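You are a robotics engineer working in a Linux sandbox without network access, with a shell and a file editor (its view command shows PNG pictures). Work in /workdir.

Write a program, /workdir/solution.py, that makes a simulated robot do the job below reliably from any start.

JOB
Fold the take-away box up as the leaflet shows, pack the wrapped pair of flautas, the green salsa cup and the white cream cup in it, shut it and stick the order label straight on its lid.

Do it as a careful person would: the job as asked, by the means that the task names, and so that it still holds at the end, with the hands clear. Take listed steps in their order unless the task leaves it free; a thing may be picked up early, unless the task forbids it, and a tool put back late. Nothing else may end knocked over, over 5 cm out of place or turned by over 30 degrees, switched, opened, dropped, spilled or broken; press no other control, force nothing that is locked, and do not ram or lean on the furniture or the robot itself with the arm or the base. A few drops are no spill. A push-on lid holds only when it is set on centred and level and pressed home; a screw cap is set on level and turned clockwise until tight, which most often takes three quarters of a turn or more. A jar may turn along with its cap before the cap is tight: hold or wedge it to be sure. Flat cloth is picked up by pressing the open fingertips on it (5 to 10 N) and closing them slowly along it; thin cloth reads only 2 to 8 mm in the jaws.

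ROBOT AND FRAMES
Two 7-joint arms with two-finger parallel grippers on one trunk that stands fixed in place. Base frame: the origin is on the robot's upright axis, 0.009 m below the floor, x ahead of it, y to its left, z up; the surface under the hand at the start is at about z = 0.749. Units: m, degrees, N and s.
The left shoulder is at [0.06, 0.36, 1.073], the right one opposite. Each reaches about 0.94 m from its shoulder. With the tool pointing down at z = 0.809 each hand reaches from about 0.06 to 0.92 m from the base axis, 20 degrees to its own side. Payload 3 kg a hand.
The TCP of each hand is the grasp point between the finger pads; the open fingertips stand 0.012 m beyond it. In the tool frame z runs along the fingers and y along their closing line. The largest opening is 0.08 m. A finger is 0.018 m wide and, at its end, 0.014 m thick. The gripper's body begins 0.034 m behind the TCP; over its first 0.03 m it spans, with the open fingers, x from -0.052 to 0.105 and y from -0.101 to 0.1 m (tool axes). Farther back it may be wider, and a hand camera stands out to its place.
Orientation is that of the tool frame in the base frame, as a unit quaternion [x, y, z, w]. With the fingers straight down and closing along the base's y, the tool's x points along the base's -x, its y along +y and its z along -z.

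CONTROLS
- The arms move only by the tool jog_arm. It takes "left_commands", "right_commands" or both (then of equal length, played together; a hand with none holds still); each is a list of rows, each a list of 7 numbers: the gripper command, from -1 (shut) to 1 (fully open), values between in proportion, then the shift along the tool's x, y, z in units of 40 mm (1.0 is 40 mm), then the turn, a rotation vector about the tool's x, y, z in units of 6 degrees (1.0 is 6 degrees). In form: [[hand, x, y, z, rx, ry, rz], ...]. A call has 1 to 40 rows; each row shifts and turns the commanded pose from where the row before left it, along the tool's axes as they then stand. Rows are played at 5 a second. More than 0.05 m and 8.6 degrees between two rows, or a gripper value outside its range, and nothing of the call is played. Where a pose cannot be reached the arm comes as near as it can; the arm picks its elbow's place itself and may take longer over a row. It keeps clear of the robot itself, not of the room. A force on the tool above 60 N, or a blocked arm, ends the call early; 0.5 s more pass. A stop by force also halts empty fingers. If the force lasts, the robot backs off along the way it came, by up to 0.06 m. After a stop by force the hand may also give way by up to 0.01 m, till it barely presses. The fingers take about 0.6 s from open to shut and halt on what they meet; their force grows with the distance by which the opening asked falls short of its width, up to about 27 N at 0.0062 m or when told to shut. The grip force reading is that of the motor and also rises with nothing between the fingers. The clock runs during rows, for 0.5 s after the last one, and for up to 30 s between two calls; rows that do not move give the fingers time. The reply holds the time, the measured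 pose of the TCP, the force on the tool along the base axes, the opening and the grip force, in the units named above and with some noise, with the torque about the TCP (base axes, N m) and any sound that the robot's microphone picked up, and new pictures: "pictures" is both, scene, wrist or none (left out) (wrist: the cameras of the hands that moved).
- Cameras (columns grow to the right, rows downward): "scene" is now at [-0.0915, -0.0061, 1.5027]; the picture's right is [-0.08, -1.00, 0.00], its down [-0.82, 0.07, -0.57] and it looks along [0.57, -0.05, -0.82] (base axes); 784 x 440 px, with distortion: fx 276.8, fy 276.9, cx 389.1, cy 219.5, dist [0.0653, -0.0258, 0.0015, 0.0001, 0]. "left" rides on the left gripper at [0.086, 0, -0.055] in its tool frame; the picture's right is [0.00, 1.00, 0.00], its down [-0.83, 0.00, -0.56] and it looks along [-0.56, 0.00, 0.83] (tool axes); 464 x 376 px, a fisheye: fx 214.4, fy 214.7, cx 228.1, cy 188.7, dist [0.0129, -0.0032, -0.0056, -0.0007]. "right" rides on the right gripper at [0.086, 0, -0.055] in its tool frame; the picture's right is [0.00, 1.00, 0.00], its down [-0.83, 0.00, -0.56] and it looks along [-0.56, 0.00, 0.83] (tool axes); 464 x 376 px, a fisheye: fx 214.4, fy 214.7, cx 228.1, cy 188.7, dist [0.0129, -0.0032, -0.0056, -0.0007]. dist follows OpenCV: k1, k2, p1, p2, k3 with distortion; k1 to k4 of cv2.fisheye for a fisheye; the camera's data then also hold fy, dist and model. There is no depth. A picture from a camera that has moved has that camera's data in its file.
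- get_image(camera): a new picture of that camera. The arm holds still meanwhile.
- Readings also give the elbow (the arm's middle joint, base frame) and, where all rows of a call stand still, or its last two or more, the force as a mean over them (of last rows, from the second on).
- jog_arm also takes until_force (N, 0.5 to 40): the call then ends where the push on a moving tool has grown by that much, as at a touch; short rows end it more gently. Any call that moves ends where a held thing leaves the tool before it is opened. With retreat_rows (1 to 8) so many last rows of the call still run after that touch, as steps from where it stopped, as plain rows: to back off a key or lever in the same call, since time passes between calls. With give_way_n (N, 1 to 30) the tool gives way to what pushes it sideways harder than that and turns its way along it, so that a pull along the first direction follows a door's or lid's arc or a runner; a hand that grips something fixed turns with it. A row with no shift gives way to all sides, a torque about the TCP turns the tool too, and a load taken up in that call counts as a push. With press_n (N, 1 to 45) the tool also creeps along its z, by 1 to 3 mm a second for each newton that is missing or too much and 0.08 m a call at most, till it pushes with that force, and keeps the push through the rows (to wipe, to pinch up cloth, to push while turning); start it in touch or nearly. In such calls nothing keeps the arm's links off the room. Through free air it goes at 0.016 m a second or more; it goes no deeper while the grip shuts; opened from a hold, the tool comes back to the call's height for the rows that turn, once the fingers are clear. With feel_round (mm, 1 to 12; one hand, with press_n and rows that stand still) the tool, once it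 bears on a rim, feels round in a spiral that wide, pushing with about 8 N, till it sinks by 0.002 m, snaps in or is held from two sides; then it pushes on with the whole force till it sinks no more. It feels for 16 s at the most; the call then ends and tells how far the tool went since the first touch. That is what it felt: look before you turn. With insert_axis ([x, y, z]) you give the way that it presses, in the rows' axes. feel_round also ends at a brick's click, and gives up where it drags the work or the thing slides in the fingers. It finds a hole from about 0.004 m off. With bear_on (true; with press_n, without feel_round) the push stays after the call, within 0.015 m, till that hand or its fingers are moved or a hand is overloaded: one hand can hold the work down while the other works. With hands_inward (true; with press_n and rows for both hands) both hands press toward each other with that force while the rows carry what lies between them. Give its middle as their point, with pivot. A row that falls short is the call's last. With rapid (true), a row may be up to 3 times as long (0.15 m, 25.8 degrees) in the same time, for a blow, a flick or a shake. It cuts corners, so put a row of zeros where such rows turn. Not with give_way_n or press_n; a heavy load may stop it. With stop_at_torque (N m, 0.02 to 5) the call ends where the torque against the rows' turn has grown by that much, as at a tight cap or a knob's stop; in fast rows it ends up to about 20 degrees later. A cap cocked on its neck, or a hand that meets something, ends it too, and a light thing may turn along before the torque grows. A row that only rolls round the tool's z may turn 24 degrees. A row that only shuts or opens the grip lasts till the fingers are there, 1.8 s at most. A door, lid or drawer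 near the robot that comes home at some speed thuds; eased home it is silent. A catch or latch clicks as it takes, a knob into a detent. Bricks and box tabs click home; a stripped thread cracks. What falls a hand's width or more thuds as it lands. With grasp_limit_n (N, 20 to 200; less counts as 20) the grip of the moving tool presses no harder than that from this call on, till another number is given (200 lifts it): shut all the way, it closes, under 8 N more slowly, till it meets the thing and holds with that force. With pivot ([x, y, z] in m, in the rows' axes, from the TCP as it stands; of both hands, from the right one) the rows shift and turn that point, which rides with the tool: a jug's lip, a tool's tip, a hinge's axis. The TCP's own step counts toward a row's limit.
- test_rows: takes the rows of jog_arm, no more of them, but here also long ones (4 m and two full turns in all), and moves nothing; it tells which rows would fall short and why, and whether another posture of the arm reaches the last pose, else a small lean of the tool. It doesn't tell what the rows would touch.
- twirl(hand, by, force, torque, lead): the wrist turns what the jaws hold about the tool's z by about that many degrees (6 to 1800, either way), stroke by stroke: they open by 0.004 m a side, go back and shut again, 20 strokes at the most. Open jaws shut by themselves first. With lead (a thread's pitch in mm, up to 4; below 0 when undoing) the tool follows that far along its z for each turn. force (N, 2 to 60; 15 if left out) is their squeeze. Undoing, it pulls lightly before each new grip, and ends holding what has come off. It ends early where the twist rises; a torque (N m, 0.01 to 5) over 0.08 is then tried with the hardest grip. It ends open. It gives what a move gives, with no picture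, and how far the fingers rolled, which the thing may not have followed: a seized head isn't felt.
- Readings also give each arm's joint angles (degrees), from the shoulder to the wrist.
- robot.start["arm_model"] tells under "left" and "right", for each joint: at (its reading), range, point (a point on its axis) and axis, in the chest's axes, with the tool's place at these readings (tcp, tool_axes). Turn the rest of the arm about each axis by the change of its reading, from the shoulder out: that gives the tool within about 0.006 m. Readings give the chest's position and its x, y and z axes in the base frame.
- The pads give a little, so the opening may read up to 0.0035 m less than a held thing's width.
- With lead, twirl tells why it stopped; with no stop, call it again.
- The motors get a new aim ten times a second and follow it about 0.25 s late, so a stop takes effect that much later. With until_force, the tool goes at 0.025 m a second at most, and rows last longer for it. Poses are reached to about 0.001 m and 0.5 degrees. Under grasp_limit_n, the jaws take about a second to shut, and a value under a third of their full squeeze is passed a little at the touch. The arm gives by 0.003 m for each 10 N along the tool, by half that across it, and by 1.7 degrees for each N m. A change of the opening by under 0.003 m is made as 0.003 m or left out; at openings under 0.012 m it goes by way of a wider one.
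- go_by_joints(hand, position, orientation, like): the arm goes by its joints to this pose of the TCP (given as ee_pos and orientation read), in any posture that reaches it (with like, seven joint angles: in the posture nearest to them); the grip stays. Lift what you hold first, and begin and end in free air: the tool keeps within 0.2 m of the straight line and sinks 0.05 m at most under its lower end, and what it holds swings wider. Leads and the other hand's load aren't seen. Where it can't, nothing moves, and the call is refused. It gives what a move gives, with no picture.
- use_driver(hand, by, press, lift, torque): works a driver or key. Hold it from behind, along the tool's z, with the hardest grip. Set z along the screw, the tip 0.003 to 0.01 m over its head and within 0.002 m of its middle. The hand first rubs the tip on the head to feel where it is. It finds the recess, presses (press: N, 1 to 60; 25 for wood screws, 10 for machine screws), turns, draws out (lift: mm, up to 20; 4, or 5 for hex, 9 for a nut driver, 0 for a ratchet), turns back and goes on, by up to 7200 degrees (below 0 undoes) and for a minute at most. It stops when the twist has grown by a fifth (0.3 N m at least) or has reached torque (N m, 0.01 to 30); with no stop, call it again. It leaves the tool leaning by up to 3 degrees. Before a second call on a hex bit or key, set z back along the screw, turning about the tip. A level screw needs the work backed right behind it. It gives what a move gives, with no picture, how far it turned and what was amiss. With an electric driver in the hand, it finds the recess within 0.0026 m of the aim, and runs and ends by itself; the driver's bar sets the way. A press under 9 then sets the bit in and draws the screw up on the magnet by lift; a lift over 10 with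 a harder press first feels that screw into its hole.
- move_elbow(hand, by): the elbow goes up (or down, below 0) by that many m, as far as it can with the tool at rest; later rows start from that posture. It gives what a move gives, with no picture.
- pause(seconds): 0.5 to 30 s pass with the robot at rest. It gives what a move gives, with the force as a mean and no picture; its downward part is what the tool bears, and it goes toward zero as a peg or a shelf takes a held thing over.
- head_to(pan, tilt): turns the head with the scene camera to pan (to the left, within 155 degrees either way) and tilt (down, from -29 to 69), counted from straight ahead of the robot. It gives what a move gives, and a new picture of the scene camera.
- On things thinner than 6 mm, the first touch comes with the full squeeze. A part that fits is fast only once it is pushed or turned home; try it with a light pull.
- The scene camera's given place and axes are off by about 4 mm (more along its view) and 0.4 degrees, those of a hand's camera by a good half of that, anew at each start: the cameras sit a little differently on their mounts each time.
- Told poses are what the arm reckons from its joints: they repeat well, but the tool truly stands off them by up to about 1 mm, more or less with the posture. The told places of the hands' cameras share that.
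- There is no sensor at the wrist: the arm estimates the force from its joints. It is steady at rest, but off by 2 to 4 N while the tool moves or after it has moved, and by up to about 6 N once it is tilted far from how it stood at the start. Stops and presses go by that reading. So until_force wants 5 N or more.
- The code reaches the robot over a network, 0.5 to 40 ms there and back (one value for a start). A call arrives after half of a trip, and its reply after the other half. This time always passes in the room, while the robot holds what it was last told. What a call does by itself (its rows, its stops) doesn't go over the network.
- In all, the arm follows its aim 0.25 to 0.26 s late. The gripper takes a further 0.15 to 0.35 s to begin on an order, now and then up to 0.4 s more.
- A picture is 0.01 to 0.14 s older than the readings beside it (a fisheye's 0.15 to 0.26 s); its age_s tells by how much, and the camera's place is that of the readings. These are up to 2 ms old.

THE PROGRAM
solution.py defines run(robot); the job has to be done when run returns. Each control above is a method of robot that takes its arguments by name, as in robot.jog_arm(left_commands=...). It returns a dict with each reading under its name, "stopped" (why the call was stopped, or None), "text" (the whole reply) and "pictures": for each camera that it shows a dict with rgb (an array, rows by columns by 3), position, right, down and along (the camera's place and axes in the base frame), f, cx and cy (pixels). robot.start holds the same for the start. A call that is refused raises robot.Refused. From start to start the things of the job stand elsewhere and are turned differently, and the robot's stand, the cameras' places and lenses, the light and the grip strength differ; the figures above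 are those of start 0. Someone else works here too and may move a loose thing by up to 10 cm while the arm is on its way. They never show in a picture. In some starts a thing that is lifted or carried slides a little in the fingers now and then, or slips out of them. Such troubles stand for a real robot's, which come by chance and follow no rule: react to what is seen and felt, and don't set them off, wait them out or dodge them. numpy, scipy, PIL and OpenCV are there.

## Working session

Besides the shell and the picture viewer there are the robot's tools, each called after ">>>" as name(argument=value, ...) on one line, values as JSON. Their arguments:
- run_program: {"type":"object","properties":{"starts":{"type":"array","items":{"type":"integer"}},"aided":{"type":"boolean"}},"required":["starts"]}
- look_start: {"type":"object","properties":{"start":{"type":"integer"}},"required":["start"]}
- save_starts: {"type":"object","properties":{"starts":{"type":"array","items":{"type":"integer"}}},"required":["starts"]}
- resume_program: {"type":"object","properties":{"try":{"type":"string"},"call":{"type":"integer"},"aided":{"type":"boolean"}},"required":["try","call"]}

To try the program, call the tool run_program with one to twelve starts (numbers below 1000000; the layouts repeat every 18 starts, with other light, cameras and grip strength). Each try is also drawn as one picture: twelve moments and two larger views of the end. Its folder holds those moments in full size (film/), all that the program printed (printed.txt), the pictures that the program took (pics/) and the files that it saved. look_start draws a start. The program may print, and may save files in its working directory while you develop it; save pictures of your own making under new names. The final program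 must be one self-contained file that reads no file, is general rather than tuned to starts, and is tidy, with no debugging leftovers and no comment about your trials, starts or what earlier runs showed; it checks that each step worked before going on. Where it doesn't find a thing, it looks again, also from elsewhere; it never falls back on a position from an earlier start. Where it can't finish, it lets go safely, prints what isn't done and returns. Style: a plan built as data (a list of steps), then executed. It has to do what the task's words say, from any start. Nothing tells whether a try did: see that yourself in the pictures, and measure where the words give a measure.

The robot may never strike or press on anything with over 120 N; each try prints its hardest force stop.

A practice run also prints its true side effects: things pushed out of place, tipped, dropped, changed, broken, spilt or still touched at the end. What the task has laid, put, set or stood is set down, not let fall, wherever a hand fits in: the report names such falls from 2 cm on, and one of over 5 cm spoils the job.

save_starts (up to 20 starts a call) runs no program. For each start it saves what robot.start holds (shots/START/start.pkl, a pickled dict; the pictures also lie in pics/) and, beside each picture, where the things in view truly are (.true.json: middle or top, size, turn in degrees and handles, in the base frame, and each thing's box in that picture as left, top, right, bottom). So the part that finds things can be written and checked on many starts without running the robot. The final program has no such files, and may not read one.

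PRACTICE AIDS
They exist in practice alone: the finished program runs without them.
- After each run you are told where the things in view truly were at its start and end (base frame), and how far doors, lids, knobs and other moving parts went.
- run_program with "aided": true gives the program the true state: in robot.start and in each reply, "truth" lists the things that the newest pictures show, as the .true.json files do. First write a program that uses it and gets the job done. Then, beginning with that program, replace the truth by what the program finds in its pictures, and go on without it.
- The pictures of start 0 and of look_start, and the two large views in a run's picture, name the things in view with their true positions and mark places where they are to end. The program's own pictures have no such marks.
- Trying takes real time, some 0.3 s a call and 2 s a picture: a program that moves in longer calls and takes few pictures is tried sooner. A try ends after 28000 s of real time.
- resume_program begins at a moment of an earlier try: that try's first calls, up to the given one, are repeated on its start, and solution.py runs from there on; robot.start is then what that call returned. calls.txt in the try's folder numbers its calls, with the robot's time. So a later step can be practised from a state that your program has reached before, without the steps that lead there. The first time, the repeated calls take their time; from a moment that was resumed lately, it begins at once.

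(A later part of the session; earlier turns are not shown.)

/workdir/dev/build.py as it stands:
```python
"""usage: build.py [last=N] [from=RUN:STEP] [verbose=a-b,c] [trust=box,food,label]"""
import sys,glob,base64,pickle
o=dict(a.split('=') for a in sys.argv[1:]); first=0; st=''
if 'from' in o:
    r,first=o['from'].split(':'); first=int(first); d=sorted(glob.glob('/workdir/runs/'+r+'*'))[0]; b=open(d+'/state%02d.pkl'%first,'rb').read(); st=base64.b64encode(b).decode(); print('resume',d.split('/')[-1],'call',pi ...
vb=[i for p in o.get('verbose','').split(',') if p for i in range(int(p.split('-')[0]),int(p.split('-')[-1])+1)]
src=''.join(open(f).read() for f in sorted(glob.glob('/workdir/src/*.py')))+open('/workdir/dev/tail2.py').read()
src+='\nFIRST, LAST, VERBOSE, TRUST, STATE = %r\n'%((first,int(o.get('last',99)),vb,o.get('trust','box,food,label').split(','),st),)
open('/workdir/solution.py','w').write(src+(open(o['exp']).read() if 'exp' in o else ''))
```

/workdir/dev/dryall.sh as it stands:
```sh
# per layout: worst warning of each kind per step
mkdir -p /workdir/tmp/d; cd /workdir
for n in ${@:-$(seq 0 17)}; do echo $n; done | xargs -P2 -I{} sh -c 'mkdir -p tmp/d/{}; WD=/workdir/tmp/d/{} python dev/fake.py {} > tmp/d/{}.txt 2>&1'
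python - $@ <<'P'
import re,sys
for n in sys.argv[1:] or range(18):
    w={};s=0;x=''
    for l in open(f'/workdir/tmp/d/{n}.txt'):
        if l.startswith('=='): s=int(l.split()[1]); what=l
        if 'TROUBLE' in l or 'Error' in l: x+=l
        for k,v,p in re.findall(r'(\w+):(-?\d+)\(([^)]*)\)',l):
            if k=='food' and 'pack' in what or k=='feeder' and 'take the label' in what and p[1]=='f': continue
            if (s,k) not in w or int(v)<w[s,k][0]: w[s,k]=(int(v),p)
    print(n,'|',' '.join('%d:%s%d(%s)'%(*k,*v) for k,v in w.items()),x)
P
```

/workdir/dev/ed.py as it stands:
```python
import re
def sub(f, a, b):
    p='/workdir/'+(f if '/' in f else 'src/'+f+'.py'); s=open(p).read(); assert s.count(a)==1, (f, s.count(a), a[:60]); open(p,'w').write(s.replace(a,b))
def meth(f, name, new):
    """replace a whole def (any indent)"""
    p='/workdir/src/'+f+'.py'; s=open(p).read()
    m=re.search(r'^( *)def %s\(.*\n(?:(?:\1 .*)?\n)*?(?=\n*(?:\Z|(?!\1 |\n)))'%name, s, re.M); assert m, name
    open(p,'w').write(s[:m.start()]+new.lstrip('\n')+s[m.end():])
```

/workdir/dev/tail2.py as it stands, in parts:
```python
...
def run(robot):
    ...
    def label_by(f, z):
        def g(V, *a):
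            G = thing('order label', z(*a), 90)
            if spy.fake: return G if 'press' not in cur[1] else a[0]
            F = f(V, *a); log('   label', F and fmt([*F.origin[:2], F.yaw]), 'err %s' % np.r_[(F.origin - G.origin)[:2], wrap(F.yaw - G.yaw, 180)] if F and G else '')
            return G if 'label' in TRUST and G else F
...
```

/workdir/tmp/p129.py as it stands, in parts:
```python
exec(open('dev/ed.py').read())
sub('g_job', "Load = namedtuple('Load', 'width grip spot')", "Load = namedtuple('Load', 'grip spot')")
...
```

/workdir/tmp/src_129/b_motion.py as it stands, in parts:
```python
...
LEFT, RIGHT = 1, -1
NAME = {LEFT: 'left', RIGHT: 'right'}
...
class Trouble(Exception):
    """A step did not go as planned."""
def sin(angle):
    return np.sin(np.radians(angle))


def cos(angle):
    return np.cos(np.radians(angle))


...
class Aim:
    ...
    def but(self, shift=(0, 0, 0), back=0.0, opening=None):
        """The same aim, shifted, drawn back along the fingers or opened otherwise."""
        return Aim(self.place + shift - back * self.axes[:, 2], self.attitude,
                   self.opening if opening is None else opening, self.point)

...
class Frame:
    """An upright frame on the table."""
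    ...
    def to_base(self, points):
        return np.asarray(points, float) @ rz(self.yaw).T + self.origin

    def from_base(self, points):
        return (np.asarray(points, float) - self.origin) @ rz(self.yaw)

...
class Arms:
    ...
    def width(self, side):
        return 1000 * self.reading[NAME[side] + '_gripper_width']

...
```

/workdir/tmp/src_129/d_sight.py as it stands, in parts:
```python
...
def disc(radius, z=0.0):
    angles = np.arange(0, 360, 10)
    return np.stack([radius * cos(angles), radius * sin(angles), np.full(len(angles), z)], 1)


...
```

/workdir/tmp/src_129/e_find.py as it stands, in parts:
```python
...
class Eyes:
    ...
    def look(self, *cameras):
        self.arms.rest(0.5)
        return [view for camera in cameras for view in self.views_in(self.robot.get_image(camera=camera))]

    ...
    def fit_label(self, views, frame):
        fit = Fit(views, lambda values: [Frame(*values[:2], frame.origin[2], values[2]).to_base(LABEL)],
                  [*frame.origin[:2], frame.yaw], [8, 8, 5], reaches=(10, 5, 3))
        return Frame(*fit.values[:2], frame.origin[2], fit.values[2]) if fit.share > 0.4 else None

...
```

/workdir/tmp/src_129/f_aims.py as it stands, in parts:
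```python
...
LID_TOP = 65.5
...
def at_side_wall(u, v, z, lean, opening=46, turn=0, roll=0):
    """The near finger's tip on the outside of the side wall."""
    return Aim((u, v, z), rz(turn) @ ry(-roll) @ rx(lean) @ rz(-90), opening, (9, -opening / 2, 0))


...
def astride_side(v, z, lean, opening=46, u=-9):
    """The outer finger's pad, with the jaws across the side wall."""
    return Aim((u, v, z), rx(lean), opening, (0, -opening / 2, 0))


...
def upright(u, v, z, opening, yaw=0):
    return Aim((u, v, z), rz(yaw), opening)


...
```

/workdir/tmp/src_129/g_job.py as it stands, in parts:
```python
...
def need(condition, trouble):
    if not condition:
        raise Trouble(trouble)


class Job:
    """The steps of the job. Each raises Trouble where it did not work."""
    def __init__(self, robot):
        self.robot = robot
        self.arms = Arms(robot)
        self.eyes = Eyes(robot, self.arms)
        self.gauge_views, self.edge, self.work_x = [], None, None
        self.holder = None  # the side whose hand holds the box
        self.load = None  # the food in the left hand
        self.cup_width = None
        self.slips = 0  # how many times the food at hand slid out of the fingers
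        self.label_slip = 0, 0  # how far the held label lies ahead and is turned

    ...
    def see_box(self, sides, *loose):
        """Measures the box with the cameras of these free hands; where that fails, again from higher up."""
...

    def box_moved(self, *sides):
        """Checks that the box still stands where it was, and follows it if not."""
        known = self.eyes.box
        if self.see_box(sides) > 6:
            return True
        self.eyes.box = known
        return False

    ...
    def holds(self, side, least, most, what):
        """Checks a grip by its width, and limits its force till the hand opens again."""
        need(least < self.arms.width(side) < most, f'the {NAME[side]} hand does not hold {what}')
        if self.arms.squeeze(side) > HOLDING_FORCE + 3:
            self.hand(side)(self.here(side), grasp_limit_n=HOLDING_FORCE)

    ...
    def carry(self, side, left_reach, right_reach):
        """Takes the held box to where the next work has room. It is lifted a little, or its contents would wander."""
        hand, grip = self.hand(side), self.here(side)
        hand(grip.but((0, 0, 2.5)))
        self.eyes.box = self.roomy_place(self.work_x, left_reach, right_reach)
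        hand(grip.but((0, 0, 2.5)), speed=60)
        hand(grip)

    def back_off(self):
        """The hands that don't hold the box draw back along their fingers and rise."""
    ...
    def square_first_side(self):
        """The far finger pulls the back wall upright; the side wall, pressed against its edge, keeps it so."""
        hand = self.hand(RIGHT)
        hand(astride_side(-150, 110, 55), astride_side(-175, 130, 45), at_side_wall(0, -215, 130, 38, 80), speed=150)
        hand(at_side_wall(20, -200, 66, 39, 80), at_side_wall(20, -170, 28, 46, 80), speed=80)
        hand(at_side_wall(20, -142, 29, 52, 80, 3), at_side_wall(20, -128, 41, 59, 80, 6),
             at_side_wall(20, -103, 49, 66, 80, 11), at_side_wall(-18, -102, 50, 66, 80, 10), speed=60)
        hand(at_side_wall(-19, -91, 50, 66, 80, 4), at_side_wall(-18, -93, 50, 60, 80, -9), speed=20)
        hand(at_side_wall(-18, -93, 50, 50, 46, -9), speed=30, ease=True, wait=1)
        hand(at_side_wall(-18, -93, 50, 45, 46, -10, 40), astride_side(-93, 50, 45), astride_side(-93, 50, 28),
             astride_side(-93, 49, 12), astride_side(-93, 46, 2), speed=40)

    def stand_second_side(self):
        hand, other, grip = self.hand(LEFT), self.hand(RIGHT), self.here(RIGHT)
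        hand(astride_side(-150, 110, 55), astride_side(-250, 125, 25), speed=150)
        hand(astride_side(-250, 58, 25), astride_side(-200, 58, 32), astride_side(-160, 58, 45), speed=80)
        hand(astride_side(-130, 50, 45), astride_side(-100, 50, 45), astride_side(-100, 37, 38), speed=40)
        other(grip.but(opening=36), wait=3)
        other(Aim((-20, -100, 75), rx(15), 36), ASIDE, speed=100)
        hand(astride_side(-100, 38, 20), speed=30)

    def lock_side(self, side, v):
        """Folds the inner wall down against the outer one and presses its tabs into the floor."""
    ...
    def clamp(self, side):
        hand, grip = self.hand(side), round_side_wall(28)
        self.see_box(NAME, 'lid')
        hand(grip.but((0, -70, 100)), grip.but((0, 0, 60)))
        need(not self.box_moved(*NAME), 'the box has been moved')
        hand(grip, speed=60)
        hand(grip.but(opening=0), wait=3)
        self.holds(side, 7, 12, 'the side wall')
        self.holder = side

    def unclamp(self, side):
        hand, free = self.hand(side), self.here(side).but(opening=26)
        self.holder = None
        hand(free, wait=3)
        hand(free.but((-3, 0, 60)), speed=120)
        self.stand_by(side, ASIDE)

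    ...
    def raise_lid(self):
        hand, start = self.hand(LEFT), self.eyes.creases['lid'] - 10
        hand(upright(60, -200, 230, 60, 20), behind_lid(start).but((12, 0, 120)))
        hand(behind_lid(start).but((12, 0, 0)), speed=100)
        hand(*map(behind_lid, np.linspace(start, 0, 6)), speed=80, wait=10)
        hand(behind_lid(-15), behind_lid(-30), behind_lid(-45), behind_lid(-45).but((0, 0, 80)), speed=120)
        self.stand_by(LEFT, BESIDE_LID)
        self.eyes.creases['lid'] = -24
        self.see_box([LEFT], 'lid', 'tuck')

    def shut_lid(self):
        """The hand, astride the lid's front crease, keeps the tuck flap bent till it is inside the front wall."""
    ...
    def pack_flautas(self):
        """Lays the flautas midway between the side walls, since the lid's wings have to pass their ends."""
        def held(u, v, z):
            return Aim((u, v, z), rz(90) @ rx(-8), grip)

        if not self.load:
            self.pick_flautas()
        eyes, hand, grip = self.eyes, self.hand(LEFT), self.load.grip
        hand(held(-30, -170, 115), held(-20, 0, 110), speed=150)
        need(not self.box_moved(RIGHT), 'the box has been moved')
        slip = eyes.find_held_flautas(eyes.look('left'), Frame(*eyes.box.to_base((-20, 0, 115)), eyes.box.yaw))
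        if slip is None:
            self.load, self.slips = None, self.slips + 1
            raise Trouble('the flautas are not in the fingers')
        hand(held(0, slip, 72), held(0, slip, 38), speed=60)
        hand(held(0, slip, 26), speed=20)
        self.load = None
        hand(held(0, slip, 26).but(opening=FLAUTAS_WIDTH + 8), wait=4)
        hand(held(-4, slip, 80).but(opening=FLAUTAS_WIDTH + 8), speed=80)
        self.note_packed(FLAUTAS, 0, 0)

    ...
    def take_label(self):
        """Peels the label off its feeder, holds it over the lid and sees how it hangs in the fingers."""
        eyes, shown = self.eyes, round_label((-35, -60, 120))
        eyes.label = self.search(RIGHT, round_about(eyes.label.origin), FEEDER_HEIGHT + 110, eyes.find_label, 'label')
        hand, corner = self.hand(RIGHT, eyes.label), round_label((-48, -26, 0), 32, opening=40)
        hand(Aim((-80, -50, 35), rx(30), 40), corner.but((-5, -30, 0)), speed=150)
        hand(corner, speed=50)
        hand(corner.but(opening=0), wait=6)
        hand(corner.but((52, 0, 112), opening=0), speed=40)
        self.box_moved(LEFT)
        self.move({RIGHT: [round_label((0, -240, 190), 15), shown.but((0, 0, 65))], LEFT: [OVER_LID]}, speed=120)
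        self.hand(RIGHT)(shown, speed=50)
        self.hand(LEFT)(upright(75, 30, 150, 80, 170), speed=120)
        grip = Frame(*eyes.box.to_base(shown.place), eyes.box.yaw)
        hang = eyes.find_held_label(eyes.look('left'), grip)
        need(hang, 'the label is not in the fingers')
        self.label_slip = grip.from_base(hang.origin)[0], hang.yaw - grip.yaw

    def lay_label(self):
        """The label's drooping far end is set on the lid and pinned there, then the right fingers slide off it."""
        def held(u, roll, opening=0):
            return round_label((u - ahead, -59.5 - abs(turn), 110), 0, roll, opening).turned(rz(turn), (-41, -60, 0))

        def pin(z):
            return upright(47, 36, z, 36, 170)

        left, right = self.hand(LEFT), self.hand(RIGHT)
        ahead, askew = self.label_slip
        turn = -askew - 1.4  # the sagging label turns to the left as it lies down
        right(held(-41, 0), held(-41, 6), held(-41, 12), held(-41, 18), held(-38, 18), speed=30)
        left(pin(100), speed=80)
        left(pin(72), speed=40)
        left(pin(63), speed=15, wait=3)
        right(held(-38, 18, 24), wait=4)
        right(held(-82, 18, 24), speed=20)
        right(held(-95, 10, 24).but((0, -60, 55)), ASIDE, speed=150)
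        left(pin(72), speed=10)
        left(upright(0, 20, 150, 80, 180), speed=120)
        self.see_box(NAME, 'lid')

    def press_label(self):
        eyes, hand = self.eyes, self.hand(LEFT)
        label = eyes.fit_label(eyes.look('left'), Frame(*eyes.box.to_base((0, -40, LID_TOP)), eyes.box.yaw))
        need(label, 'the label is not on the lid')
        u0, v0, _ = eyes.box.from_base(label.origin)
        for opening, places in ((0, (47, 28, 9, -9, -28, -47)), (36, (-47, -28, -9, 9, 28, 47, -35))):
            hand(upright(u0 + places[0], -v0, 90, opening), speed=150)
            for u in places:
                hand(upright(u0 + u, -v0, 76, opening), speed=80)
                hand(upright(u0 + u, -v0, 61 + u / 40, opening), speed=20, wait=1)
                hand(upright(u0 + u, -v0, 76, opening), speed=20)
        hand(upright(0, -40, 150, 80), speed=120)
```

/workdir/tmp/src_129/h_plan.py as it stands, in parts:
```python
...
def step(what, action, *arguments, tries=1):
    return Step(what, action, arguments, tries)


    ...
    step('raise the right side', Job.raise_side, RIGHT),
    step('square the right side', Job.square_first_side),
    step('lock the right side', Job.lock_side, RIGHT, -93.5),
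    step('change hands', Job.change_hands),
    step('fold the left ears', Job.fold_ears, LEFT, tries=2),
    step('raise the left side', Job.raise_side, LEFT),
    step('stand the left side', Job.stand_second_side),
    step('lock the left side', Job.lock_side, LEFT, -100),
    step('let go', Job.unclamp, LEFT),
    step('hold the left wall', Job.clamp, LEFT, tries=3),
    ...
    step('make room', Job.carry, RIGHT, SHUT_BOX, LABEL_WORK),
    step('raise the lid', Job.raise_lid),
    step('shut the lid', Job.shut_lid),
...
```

```bash
cd /workdir && cat src/d_sight.py src/f_aims.py; sed -n '/def raise_side/,/def square_first/p' src/g_job.py
```

```text
# ---------------------------------------------------------------- pictures

def ramp(value, low, high):
    return np.clip((value - low) / (high - low), 0, 1)


def rectangle(x0, x1, y0, y1, z=0.0):
    return np.array([(x0, y0, z), (x1, y0, z), (x1, y1, z), (x0, y1, z)], float)


def disc(radius, z=0.0):
    angles = np.arange(0, 360, 10)
    return np.stack([radius * cos(angles), radius * sin(angles), np.full(len(angles), z)], 1)


def hand_blocks(opening):
    """Point clouds, in tool axes from the fingertips, whose hulls enclose a hand."""
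    def block(xs, ys, ups):
        return np.array([(x, y, -up) for x in xs for y in ys for up in ups], float)

    half = opening / 2
    parts = [block((-20, 19), (y, y + 26), (47, 110)) for y in range(-104, 104, 26)]
    for s in (-1, 1):
        parts.append(np.vstack([block((-11, 11), (s * (half - 2), s * (half + 15)), (-2,)),
                                block((-12, 12), (s * (half - 2), s * (half + 28)), (35, 50))]))
    return parts, [block((-55, 45), (-45, 45), (50, 280)), block((30, 112), (-18, 18), (55, 110))]


class View:
    """A picture with its camera. The mount holds the camera's shift and turn from its told place."""

    def __init__(self, camera, picture, mount, hands):
        self.camera, self.lens, self.mount = camera, picture, mount
        self.rgb = cv2.GaussianBlur(np.asarray(picture['rgb'], np.float32), (0, 0), 0.7)
        self.position = 1000 * np.asarray(picture['position'], float)
        self.axes = np.array([picture['right'], picture['down'], picture['along']], float)
        self.paints = {}
        rows, columns = np.indices(self.rgb.shape[:2])
        inside = np.hypot(columns - picture['cx'], rows - picture['cy']) < picture['f'] * 1.06
        self.clear = np.float32(inside | (picture['model'] != 'fisheye'))
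        for name, hand in hands.items():
            near, far = hand_blocks(hand.opening)
            for part in near if name == camera else near + far:
                points = hand.place + part @ hand.axes.T
                if np.all((points - self.position) @ self.axes[2] > -20):
                    cv2.fillConvexPoly(self.clear, cv2.convexHull(np.int32(self.project(points))), 0.0)

    def project(self, points, mount=None):
        mount = self.mount if mount is None else mount
        ray = (np.asarray(points, float) - self.position) @ self.axes.T - mount[:3]
        x, y, z = np.moveaxis(ray - np.cross(np.radians(mount[3:]), ray), -1, 0)
        k = self.lens['dist']
        if self.lens['model'] == 'fisheye':
            r = np.hypot(x, y) + 1e-9
            angle = np.arctan2(r, z)
            scale = angle * np.polyval([*k[::-1], 1], np.minimum(angle, 1.3) ** 2) / r
            x, y = x * scale, y * scale
        else:
            z = np.maximum(z, np.hypot(x, y) / 20 + 1e-6)
            x, y = x / z, y / z
            r2 = np.minimum(x * x + y * y, 3.0)
            scale = np.polyval([k[4], k[1], k[0], 1], r2) + 2 * k[2] * y + 2 * k[3] * x
            x, y = x * scale + k[3] * r2, y * scale + k[2] * r2
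        return np.stack([self.lens['f'] * x + self.lens['cx'], self.lens['fy'] * y + self.lens['cy']], -1)

    def paint(self, name):
        """How much each pixel is of the named colour, from 0 to 1."""
        if name not in self.paints:
            self.paints[name] = np.float32(PAINTS[name](*np.moveaxis(self.rgb + 4, -1, 0)))
        return self.paints[name]

    def plan(self, image, grid):
        """The image as seen at a grid of points, and where it is known."""
        pixels = self.project(grid)
        return sample(image, pixels), sample(self.clear, pixels)


def sample(image, pixels):
    return cv2.remap(image, np.float32(pixels[..., 0]), np.float32(pixels[..., 1]), cv2.INTER_LINEAR)


def greyness(r, g, b):
    return np.minimum(np.minimum(r, g), b) / np.maximum(np.maximum(r, g), b)


def filled(paint):
    return np.maximum(paint, ndimage.binary_erosion(ndimage.binary_fill_holes(paint > 0.4)))


def roughness(image):
    return cv2.blur(np.abs(image - cv2.GaussianBlur(image, (0, 0), 4)), (9, 9))


PAINTS = {
    'green': lambda r, g, b: ramp(1 - np.maximum(r, b) / g, 0.05, 0.15),
    'lime': lambda r, g, b: ramp(g / r, 0.9, 1.0) * ramp(1 - b / g, 0.12, 0.28) * ramp(r / b, 1.0, 1.15),
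    'deep lime': lambda r, g, b: ramp(g / r, 0.95, 1.05) * ramp(1 - b / g, 0.28, 0.42),
    'pink': lambda r, g, b: filled(ramp(r / g, 1.2, 1.35) * ramp((r - g) / np.maximum(r - b, 1), 0.68, 0.8)),
    'orange': lambda r, g, b: ramp(1 - b / r, 0.38, 0.6) * ramp(g / b, 1.15, 1.35) * ramp(r / g, 1.1, 1.25),
    'warm': lambda r, g, b: ramp(r / g, 0.95, 1.15),
    'white': lambda r, g, b: ramp(greyness(r, g, b), 0.72, 0.86) * ramp(g, 60, 200),
    'pale': lambda r, g, b: ramp(g / np.maximum(r, b), 0.8, 0.95) * ramp(r, 60, 130),
    'checked': lambda r, g, b: ramp(roughness(g / r), 0.04, 0.1) * ramp(cv2.blur(r / np.maximum(g, b), (9, 9)), 1.05, 1.15),
    'grey': lambda r, g, b: ramp(greyness(r + 25, g + 25, b + 25), 0.68, 0.9),
    'light': lambda r, g, b: np.minimum(np.minimum(r, g), b) / 255,
}


def level_grid(middle, reach, cell):
    """Points of a level plane around the middle; rows run along x, columns along y."""
    xs, ys = (cell * np.arange(-(n // cell), n // cell + 1) for n in np.broadcast_to(reach, 2))
    return np.stack([*np.meshgrid(xs, ys, indexing='ij'), np.zeros((len(xs), len(ys)))], -1) + middle


def scan(views, pattern, middle, reach, yaws=(0,), cell=2.0):
    """Slides and turns a pattern over a level plane. Gives the best frame and its score.

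    The pattern lists (paint, polygons, margin, weight): the polygons are to show the paint,
    and a margin around them is not.
    """
    size = cell * np.ceil(max(np.linalg.norm(np.vstack(polygons), axis=1).max() + margin
                              for _, polygons, margin, _ in pattern) / cell)
    places, grid = level_grid(middle, reach, cell), level_grid(middle, np.add(reach, size), cell)
    eye = np.mean([view.position for view in views], 0) - middle
    maps = {}
    for paint in {part[0] for part in pattern}:
        seen, known = np.swapaxes([view.plan(view.paint(paint), grid) for view in views], 0, 1)
        maps[paint] = ((seen * known).sum(0) + 0.003) / (known.sum(0) + 0.01)
    best = (None, -np.inf)
    for yaw in yaws:
        scores = 0
        for paint, polygons, margin, weight in pattern:
            outside = np.ones((2 * round(size / cell) + 1,) * 2, np.uint8)
            for polygon in polygons:
                rays = polygon @ rz(yaw).T - eye
                flat = eye - rays * eye[2] / np.minimum(rays[:, 2:], -eye[2] / 4)
                cv2.fillPoly(outside, [np.int32(np.round((flat[:, 1::-1] + size) / cell * 16))], 0, shift=4)
            distance = cell * cv2.distanceTransform(outside, cv2.DIST_L2, 5)
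            inner, ring = distance == 0, (distance > 0) & (distance <= margin)
            template = np.float32(inner / inner.sum() - ring / max(ring.sum(), 1))
            scores = scores + weight * cv2.matchTemplate(maps[paint], template, cv2.TM_CCORR)
        if scores.max() > best[1]:
            best = Frame(*places[np.unravel_index(scores.argmax(), scores.shape)], yaw), float(scores.max())
    return best


def trace(view, polygons, paint, reach):
    """Follows the outline of some polygons in a picture and finds the edge that is near it.

    Gives for each find its blend of the polygons' corners, the edge's pixel and the normal,
    and how many places were tried.
    """
    corners = np.vstack(polygons)
    ends = np.cumsum([len(polygon) for polygon in polygons])
    following = np.concatenate([np.roll(ring, -1) for ring in np.split(np.arange(len(corners)), ends[:-1])])
    counts = np.ceil(np.linalg.norm(corners[following] - corners, axis=1) / 7 + 1e-6).astype(int)
    first = np.repeat(np.arange(len(corners)), counts)
    starts = np.concatenate([np.arange(n) / n for n in counts])[:, None]
    own, rise = np.eye(len(corners))[first], np.eye(len(corners))[following[first]] - np.eye(len(corners))[first]
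    blend = own + (starts + 0.5 / counts[first, None]) * rise
    begins, pixels = view.project((own + starts * rise) @ corners), view.project(blend @ corners)
    normals = (pixels - begins)[:, ::-1] * (1, -1)
    normals /= np.linalg.norm(normals, axis=1, keepdims=True) + 1e-9

    cover = np.zeros([3 * n for n in view.clear.shape], np.uint8)
    for ring in np.split(begins, np.cumsum(counts)[ends[:-1] - 1]):
        cv2.fillPoly(cover, [np.int32(np.round(ring * 24))], 255, shift=3)
    near = sample(cover, 3 * (pixels[:, None] + np.array([-5, -3, -0.7, 0.7, 3, 5])[:, None] * normals[:, None])) > 127
    outward, inward = near[:, :2].all(1) & ~near[:, 3:].any(1), near[:, 4:].all(1) & ~near[:, :3].any(1)
    normals[inward] *= -1
    offsets = np.arange(-reach - 3, reach + 3.1, 0.5)
    lines = pixels[:, None] + offsets[:, None] * normals[:, None]
    known = ndimage.minimum_filter1d(sample(view.clear, lines), 13) > 0.99
    tried = (outward | inward) & known[:, len(offsets) // 2]

    colours = sample(view.rgb, lines)
    if paint:
        shares = sample(view.paint(paint), lines)
        steps = (shares[:, :-12] + shares[:, 4:-8] - shares[:, 8:-4] - shares[:, 12:]) / 2
    else:
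        steps = np.sqrt(np.linalg.norm(np.log((colours[:, 3:-9] + 20) / (colours[:, 9:-3] + 20)), axis=2)) * 1.5
    steps = steps * known[:, 6:-6]
    pick = np.argmax(steps * (1 - 0.3 * np.abs(offsets[6:-6]) / reach), 1)
    each = np.arange(len(pick))
    window = colours[each[:, None], pick[:, None] + np.arange(13)]
    contrast = window[:, 0] - window[:, -1]
    mix = np.einsum('ijk,ik->ij', window - window[:, -1:], contrast) / (np.sum(contrast ** 2, 1, keepdims=True) + 1e-6)
    edges = pixels + (offsets[pick] + 0.5 * (np.clip(mix, 0, 1).sum(1) - 0.5))[:, None] * normals
    found = tried & (steps[each, pick] > 0.4)
    return blend[found], edges[found], normals[found], int(tried.sum())


class Fit:
    """Fits a shape's outline to the edges in some pictures.

    The shape makes polygons from the values; the slack tells how far each value may be off.
    It finds the values, their spread and the share of the outline that lies on an edge.
    The mounts of the cameras named in adjust are fitted too.
    """

    def __init__(self, views, shape, guess, slack, paint=None, reaches=(14, 8, 4, 3), adjust=()):
        count = len(guess)
        prior = np.concatenate([guess, np.zeros(6 * len(adjust))])
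        slack = np.concatenate([slack, np.tile([2, 2, 3, 0.2, 0.2, 0.2], len(adjust))])
        change = np.zeros(len(prior))

        def misses(change):
            values = prior + slack * change
            corners = np.vstack(shape(values[:count]))
            mounts = dict(zip(adjust, values[count:].reshape(-1, 6)))
            return np.concatenate([np.sum((view.project(blend @ corners, mounts.get(view.camera)) - edges) * normals, 1)
                                   for view, (blend, edges, normals, _) in zip(views, finds)])

        for reach in reaches:
            finds = [trace(view, shape((prior + slack * change)[:count]), paint, reach) for view in views]
            for _ in range(4):
                miss = misses(change)
                slopes = np.stack([(misses(change + 1e-3 * unit) - miss) / 1e-3 for unit in np.eye(len(change))], 1)
                weighted = slopes.T / (1 + (miss / (0.3 * reach)) ** 2) / max(4, reach)
                firmness = weighted @ slopes + np.eye(len(change))
                change = change - np.linalg.solve(firmness, weighted @ miss + change)
        values = prior + slack * change
        self.values, self.mounts = values[:count], dict(zip(adjust, values[count:].reshape(-1, 6)))
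        self.spread = (slack * np.sqrt(np.diag(np.linalg.inv(firmness))))[:count]
        self.share = np.sum(np.abs(misses(change)) < 2) / max(sum(find[3] for find in finds), 20)


# ---------------------------------------------------------------- places for the hands
# They lie in the box frame and are written for the right hand; the left one takes them mirrored.

ASIDE = Aim((-20, -205, 170), rx(25), 80)
ON_BACK_WALL = Aim((95, -38, CARD), ry(38), 80, (-9, 0, 0))
LID_TOP = 65.5

# How far the work reaches out to a side at the height of the board or the feeder: v against u.
FLAP_SWEEP = ((-100, -80, 75, 130), (170, 252, 252, 170))
FLAT_FLAP = ((-72, -62, 62, 72), (160, 238, 238, 160))
WALL_WORK = ((-195, -25, 115, 175), (215, 330, 335, 225))
WING_WORK = ((-70, -50, 105, 125), (210, 330, 330, 210))
OVER_BOARD = ((-120, -30, 105, 140), (220, 275, 275, 220))
PACKING = ((-150, -80, 200, 260), (110, 200, 200, 110))
SHUT_BOX = ((-80, -70, 200, 210), (100, 118, 118, 100))
LABEL_WORK = ((-130, -95, 5, 40), (210, 415, 415, 210))
WALL_GRIP = ((-110, -90, 30, 50), (110, 235, 235, 110))


def in_corner(end, z, slack=0.0):
    """The shut fingers in the blank's corner between the side flap and its back (1) or front (-1) ear."""
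    return Aim((end * (75 + slack), -151 - slack, z), rx(-12) @ rz(90), 0, (-9, 0, 0))


def in_gap(z, slack=0.0):
    """The shut fingers in the blank's gap between the back ear and the wing."""
    return Aim((133.5 + 0.4 * slack, -130.5 - 1.1 * slack, z), rz(90))


def under_front_edge(rise, lean, inward=0, radius=184.5):
    """The near finger at the edge of the flat front wall, as it rises about the back crease."""
    return Aim((HALF_DEPTH - radius * cos(rise), -75, 1.3 + radius * sin(rise)),
               ry(-lean) @ rx(-inward) @ rz(90), 80, (0, 40, -10))


def round_front_wall(tilt, slope, opening=0, v=-75, out=-10):
    """The jaws round the front wall, with the floor tilted about the back crease and the wall at that slope."""
    return Aim((HALF_DEPTH - 123 * cos(tilt) - 40 * cos(slope), v, 1.3 + 123 * sin(tilt) + 40 * sin(slope)),
               ry(slope - 90) @ rx(out) @ rz(90), opening, (0, 0, -6))


def round_side_wall(opening, u=-40, z=32, pitch=-6):
    return Aim((u, -95, z), ry(pitch), opening)


def at_ear(u, v, z, lean, opening=0, turn=0, across=0):
    """The inner edge of the fingertips, reaching in from the side."""
    return Aim((u, v, z), rz(turn) @ rx(lean) @ rz(-90), opening, (9, across, 0))


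def at_side_wall(u, v, z, lean, opening=46, turn=0, roll=0):
    """The near finger's tip on the outside of the side wall."""
    return Aim((u, v, z), rz(turn) @ ry(-roll) @ rx(lean) @ rz(-90), opening, (9, -opening / 2, 0))


def on_side_wall(z):
    """The open fingers, lying across the top of the side wall."""
    return Aim((-2, -97, z), rx(62) @ rz(-90), 70, (-9, 0, -10))


def astride_side(v, z, lean, opening=46, u=-9):
    """The outer finger's pad, with the jaws across the side wall."""
    return Aim((u, v, z), rx(lean), opening, (0, -opening / 2, 0))


def round_side_flap(rise, bend, opening=8, depth=35):
    """The jaws loosely round the inner wall, with the outer wall risen and the flap bent by these angles."""
    slope = rise + bend
    return astride_side(-HALF_WIDTH - WALL * cos(rise) - depth * cos(slope) - 1.3 * sin(slope),
                        1.3 + WALL * sin(rise) + depth * sin(slope) - 1.3 * cos(slope), 96 - slope, opening, -5)


def at_wing(u, v, z=106):
    return Aim((u, v, z), rx(68) @ rz(90))


def lid_point(lid, short=0.0, tuck=0.0, along=0.0, off=1.3):
    """A point so far off the card: on the lid, short of its front crease, or along the tuck flap."""
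    def way(angle):
        return np.array([-sin(angle), 0, cos(angle)])

    return (62, 0, 64.3) + (119.5 - short) * way(lid) + along * way(lid + tuck) + off * way(lid + tuck - 90)


def round_tuck(lid, tuck, opening=0):
    return Aim(lid_point(lid, 0, tuck, 38, 0), ry(-lid - tuck) @ rx(12) @ rz(90), opening)


def behind_lid(lid):
    return Aim(lid_point(lid) + (0, -20, -14), ry(5), 60, (9, 0, 0))


def on_lid(lid, short, lean, opening):
    """The far finger on the outside of the lid."""
    return Aim(lid_point(lid, short) + (0, -10, 0), ry(lean) @ rz(90), opening, (0, -opening / 2, 0))


def on_tuck(lid, tuck, along, opening, heel=0.0):
    """The near finger on the outside of the tuck flap."""
    return Aim(lid_point(lid, 0, tuck, along) + (0, -10, 0), ry(10) @ rz(90), opening, (0, opening / 2 + heel, 0))


def astride_lid_crease(lid, tuck, short, along=45):
    """One finger on the lid and one on the tuck flap, so that they set both angles."""
    span = lid_point(lid, 0, tuck, along) - lid_point(lid, short)
    return on_lid(lid, short, np.degrees(np.arctan2(span[2], -span[0])), np.linalg.norm(span))


def upright(u, v, z, opening, yaw=0):
    return Aim((u, v, z), rz(yaw), opening)


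def looking_at(side, place, z):
    """In the base frame: the open hand over a place, or beyond it where that is too near the shoulder."""
    x, y = place[:2] - SHOULDER[side]
    return upright(*SHOULDER[side] + (max(x + 10, np.sqrt(max(350 ** 2 - y ** 2, 0))), y), z, 80)


def round_about(place, step=110):
    """A place, and four others around it."""
    return [np.add(place, (x * step, y * step, 0)) for x, y in ((0, 0), (1, 0), (0, 1), (-1, 0), (0, -1))]


def round_label(place, dip=0, roll=0, opening=0):
    """The jaws above and below the label's near right corner, coming from the right."""
    return Aim(place, ry(roll) @ rx(90 - dip), opening)


TUCKING = ((42, 106, 45), (48, 113, 45), (54, 118, 45), (60, 118, 45), (65, 117, 41), (70, 113, 33))
BESIDE_LID = Aim((70, -150, 215), rx(20) @ rz(90), 80)
OVER_LID = upright(70, -40, 200, 80, 180)
# For the side being folded: the other hand's grip, and the edge and angle by which it tilts the box.
HOLDS = {RIGHT: (round_front_wall(0, 90, v=-80, out=27).but((0, 0, 1)), 230, 12),
         LEFT: (round_side_wall(0, -32, 27, 0), 99.6, 15)}
    def raise_side(self, side):
        """The other hand tilts the box, so that this one gets round the flat side flap and bends it up."""
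        def tilted(aim):
            return aim.turned(rx(-tilt), (0, edge, 0))

        hand, (_, edge, tilt) = self.hand(side), HOLDS[side]
        grip = self.here(-side)
        self.hand(-side)(tilted(grip.on(LEFT)).on(LEFT), speed=60)
        hand(tilted(astride_side(-245, 40, 37)), tilted(astride_side(-245, -16, 37)), speed=160)
        hand(*map(tilted, (astride_side(-217, -14, 40), astride_side(-214, 0, 42),
                           round_side_flap(12, 25, 46, 50), round_side_flap(14, 30, 46))), speed=70)
        hand(tilted(round_side_flap(14, 30)), wait=2)
        self.move({side: [round_side_flap(40, 20)], -side: [grip]}, speed=60)
        hand(round_side_flap(58, 12), round_side_flap(75, 8), round_side_flap(90, 3), speed=80, wait=6)
        hand(astride_side(-100, 100, 25), speed=35)
        hand(astride_side(-72, 96, 45), astride_side(-60, 82, 55), speed=80, wait=6)

    def square_first_side(self):
```

```bash
cd /workdir && sed -n '/^== 27/,/cup D/p' runs/129_start48/log.txt | grep -v look | cut -c1-120
```

```text
== 27 pack the salsa cup @270
 t418 L[530 393 924] w79.6  
   salsa cup [518 394 0] err [0.6 2.3 0. ]
   cream cup [539 318 0] err [0.6 3.3 0. ]
 t421 L[0 0 110] w79.6  
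   salsa cup [519 393 0] err [1.6 1.3 0. ]
 t423 L[0 0 40] w79.6  
   salsa cup None 
TROUBLE the salsa cup is no longer to be seen
 t428 L[519 393 884] w79.6  
 t430 L[529 393 924] w79.6  
   salsa cup [578 403 0] err [-0.4  1.3  0. ]
   cream cup [539 317 0] err [0.6 2.3 0. ]
 t433 L[0 0 110] w79.6  
   salsa cup [581 402 0] err [2.6 0.3 0. ]
 t435 L[0 0 40] w79.6  
   salsa cup [580 404 0] err [1.6 2.3 0. ]
   cup D 58.8 59.0 2
```

```bash
cd /workdir && cat > tmp/p130.py <<'EOF'
exec(open('dev/ed.py').read())
sub('d_sight', "It finds the values, their spread and the share", "It finds the values and the share")
sub('d_sight', "        self.spread = (slack * np.sqrt(np.diag(np.linalg.inv(firmness))))[:count]\n", "")
sub('d_sight', """def disc(radius, z=0.0):
    angles = np.arange(0, 360, 10)
    return np.stack([radius * cos(angles), radius * sin(angles), np.full(len(angles), z)], 1)""", """def disc(radius):
    angles = np.arange(0, 360, 10)
    return radius * np.stack([cos(angles), sin(angles), np.zeros(len(angles))], 1)""")
sub('f_aims', "# For the side being folded:", """CLEAR_OF_SIDE = {RIGHT: (astride_side(-175, 130, 45), at_side_wall(0, -215, 130, 38, 80)),
                 LEFT: (astride_side(-250, 125, 25),)}
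# For the side being folded:""")
sub('g_job', """        hand(astride_side(-72, 96, 45), astride_side(-60, 82, 55), speed=80, wait=6)

    def square_first_side(self):""", """        hand(astride_side(-72, 96, 45), astride_side(-60, 82, 55), speed=80, wait=6)
        hand(astride_side(-150, 110, 55), *CLEAR_OF_SIDE[side], speed=150)
        outer, top = f'{NAME[side]} outer', f'{NAME[side]} top'
        self.eyes.creases.update({outer: 50, top: 35})
        self.box_moved([side], 'back', outer, top)
        need(self.eyes.creases[outer] > 25, 'the side wall does not stay up')

    def lock_first_side(self):""")
sub('g_job', "        hand(astride_side(-150, 110, 55), astride_side(-175, 130, 45), at_side_wall(0, -215, 130, 38, 80), speed=150)\n", "")
sub('g_job', """astride_side(-93, 46, 2), speed=40)

    def stand_second_side(self):
""", """astride_side(-93, 46, 2), speed=40)
        self.seat_tabs(RIGHT, -93.5)

    def lock_second_side(self):
        \"\"\"The right hand holds the finished side till this one stands upright between the left jaws.\"\"\"
""")
sub('g_job', "        hand(astride_side(-150, 110, 55), astride_side(-250, 125, 25), speed=150)\n", "")
sub('g_job', """        hand(astride_side(-100, 38, 20), speed=30)

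    def lock_side(""", """        self.holder = None
        hand(astride_side(-100, 38, 20), speed=30)
        self.seat_tabs(LEFT, -100)

    def seat_tabs(""")
meth('g_job', 'box_moved', '''    def box_moved(self, sides, *loose):
        """Checks that the box still stands where it was, and follows it if not."""
        known = self.eyes.box
        if self.see_box(sides, *loose) > 6:
            return True
        self.eyes.box = known
        return False
''')
p='/workdir/src/g_job.py'; s=open(p).read()
s=s.replace('box_moved(*NAME)','box_moved(NAME)').replace('box_moved(RIGHT)','box_moved([RIGHT])').replace('box_moved(LEFT)','box_moved([LEFT])'); open(p,'w').write(s)
sub('g_job', """        hand(grip.but((0, 0, 2.5)), speed=60)
        hand(grip)
""", """        hand(grip.but((0, 0, 2.5)), speed=60)
        hand(grip)
        self.holds(side, 7, 12, 'the side wall')
""")
sub('g_job', """        hand(free, wait=3)
        hand(free.but((-3, 0, 60))""", """        hand(free, wait=3)
        need(self.arms.width(side) > 20, f'the {NAME[side]} hand does not open')
        hand(free.but((-3, 0, 60))""")
sub('g_job', """        self.eyes.creases['lid'] = -24
        self.see_box([LEFT], 'lid', 'tuck')
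""", """        self.eyes.creases['lid'] = -24
        self.see_box([LEFT], 'lid', 'tuck')
        need(self.eyes.creases['lid'] > -40, 'the lid does not stay up')
""")
sub('g_job', """        left(upright(0, 20, 150, 80, 180), speed=120)
        self.see_box(NAME, 'lid')

    def press_label(self):
        eyes, hand = self.eyes, self.hand(LEFT)
        label = eyes.fit_label(eyes.look('left'), Frame(*eyes.box.to_base((0, -40, LID_TOP)), eyes.box.yaw))
        need(label, 'the label is not on the lid')
        u0, v0, _ = eyes.box.from_base(label.origin)
""", """        self.see_laid_label()

    def see_laid_label(self):
        eyes = self.eyes
        for aim in (upright(0, 20, 150, 80, 180), upright(0, 20, 150, 80, 90), upright(0, 20, 150, 80)):
            self.hand(LEFT)(aim, speed=120)
            self.see_box(NAME, 'lid')
            eyes.label = eyes.fit_label(eyes.look('left'), Frame(*eyes.box.to_base((0, -36, LID_TOP)), eyes.box.yaw))
            if eyes.label:
                return
        raise Trouble('the label is not on the lid')

    def press_label(self):
        \"\"\"Dabs the label down along its middle, then along its edges.\"\"\"
        eyes, hand = self.eyes, self.hand(LEFT)
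        u0, v0, _ = eyes.box.from_base(eyes.label.origin)
""")
sub('g_job', """        hand(upright(0, -40, 150, 80), speed=120)""", """        hand(upright(0, -40, 150, 80), speed=120)
        self.see_laid_label()
        need(abs(eyes.label.yaw - eyes.box.yaw) < 6, 'the label is not straight')""")
sub('h_plan', """    step('square the right side', Job.square_first_side),
    step('lock the right side', Job.lock_side, RIGHT, -93.5),
""", """    step('lock the right side', Job.lock_first_side),
""")
sub('h_plan', """    step('stand the left side', Job.stand_second_side),
    step('lock the left side', Job.lock_side, LEFT, -100),
""", """    step('lock the left side', Job.lock_second_side),
""")
sub('h_plan', "Job.raise_lid)", "Job.raise_lid, tries=2)")
EOF
python tmp/p130.py && cat src/*.py > tmp/clean.py && python - <<'EOF'
import ast,re
s=open('/workdir/tmp/clean.py').read(); t=ast.parse(s)
names=set()
for n in ast.walk(t):
    if isinstance(n,(ast.FunctionDef,ast.ClassDef)): names.add(n.name)
    if isinstance(n,ast.Name) and isinstance(n.ctx,ast.Store): names.add(n.id)
    if isinstance(n,ast.Attribute) and isinstance(n.ctx,ast.Store): names.add(n.attr)
print('once:',[n for n in names if len(re.findall(r'\b'+n+r'\b',s))<2])
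for f in ast.walk(t):
    if isinstance(f,ast.FunctionDef):
        loads={n.id for n in ast.walk(f) if isinstance(n,ast.Name) and isinstance(n.ctx,ast.Load)}
        st={n.id for n in ast.walk(f) if isinstance(n,ast.Name) and isinstance(n.ctx,ast.Store)}|{a.arg for a in f.args.args}
        u=st-loads-{'_'}
        if u: print(f.name,u)
print(max(map(len,s.splitlines())), len(s.splitlines()), sum(len(l)>120 for l in s.splitlines()))
EOF
python dev/build.py && sh dev/dryall.sh 0 2 3 13; python dev/build.py trust=
```

```text
once: []
find_board {'self'}
find_food {'self'}
find_held_flautas {'self'}
measure_cup {'self'}
fit_label {'self'}
find_held_label {'self'}
127 1630 16
0 | 2:platform3(lfB) 5:joint1(r4) 5:IK-10() 7:feeder12(rw7) 25:joint4(l4) 28:joint4(r4) 35:arms-90(w7/w7) 35:table-197(lbody) 35:feeder0(lbody) 35:IK-461() 
2 | 7:feeder-4(rw7) 34:table-8(rbody) 35:arms-88(w7/fore) 35:table-171(lblock) 35:joint1(l3) 35:IK-1007() 36:joint1(l5) 36:IK-700() 
3 | 23:joint1(l4) 23:IK-18() 35:arms-55(w5/w7) 35:table-215(lbody) 35:joint1(l2) 35:IK-553() 35:feeder0(lbody) 
13 | 7:joint1(r5) 7:arms0(w5/w5) 7:IK-17() 34:table-7(rbody) 35:arms-47(w5/body) 35:table-170(lbody) 35:feeder-10(lw7) 35:IK-393() 
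```

```bash
cd /workdir && sed -i "s/return G if 'press' not in cur\[1\] else a\[0\]/return G if cur[1][:3] not in ('pre', 'lay') else a[0]/" dev/tail2.py && python dev/build.py && sh dev/dryall.sh; grep -n -A14 '^== 34' tmp/d/2.txt | cut -c1-160; python dev/build.py trust=
```

```text
0 | 2:platform3(lfB) 5:joint1(r4) 5:IK-10() 7:feeder12(rw7) 25:joint4(l4) 28:joint4(r4) 
1 |  
2 | 7:feeder-4(rw7) 34:table-8(rbody) 
3 | 23:joint1(l4) 23:IK-18() 
4 | 7:joint1(r5) 7:IK-1() 29:arms10(body/w7) 
5 | 2:platform8(lfB) 5:joint1(r4) 5:IK-1() 7:feeder7(rw7) 28:joint2(r4) 
6 | 2:platform6(lbody) 25:joint1(l4) 25:IK-21() 33:joint1(r4) 33:IK-2() 
7 |  
8 |  
9 | 7:feeder10(rw7) 
10 |  
11 |  
12 | 7:feeder11(rw7) 
13 | 7:joint1(r5) 7:arms0(w5/w5) 7:IK-17() 34:table-7(rbody) 
14 | 7:feeder8(rw7) 
15 | 34:table-8(rbody) 
16 |  
17 |  
374:== 34 lay the label @335
375- t576 R[-38 -61 110] w0.0 table:-8(rbody) 
376- t577 L[47 -36 100] w36.0 table:-7(rbody) 
377- t579 L[47 -36 72] w36.0 table:-7(rbody) 
378- t580 L[47 -36 63] w36.0 table:-7(rbody) 
379- t582 R[-38 -61 110] w24.0 table:-7(rbody) 
380- t585 R[-82 -60 110] w24.0 table:-7(rbody) 
381- t588 R[-20 -205 170] w80.0  
382- t589 L[47 -36 72] w36.0  
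383- t590 L[0 -20 150] w80.0  
384-== 35 press the label @344
385- t596 L[47 -36 90] w0.0  
386- t596 L[47 -36 76] w0.0  
387- t598 L[47 -36 62] w0.0  
388- t599 L[47 -36 76] w0.0  
```

```bash
cd /workdir && for s in 38 49; do sed -n '/^== 36/,/^== 37/p' runs/129_start$s/log.txt | grep -v look | cut -c1-100 | head -9; done; grep -n 'table' dev/fake.py | cut -c1-220
```

```text
== 36 lay the label @418
 t619 R[-36 -60 110] w0.2  
 t620 L[47 -36 100] w35.9  
 t622 L[47 -36 72] w35.9  
 t624 L[47 -36 63] d[-0 -1 5] w35.9 F[-2 1 11]  
 t626 R[-36 -60 110] w24.1  
 t629 R[-80 -60 110] w24.1  
 t632 R[-20 -205 170] w80.1  
 t633 L[47 -36 72] w35.9  
== 36 lay the label @413
 t610 R[-38 -60 110] w0.2  
 t611 L[47 -36 100] w35.6  
 t612 L[47 -36 72] w35.6  
 t614 L[47 -36 63] d[0 -1 5] w35.6 F[-3 1 12]  
 t616 R[-38 -60 110] d[2 0 -1] w24.2  
 t619 R[-82 -60 110] w24.2  
 t622 R[-20 -205 170] w80.1  
 t623 L[47 -36 72] w35.6  
77:                if k[0]!='f' or k[1]=='o': upd('table',p[:,2].min()-r-s.z,h[0]+k)
90:        s.t+=.5; lim=dict(arms=13,table=-7,feeder=12,food=8,joint=4,platform=10)
```

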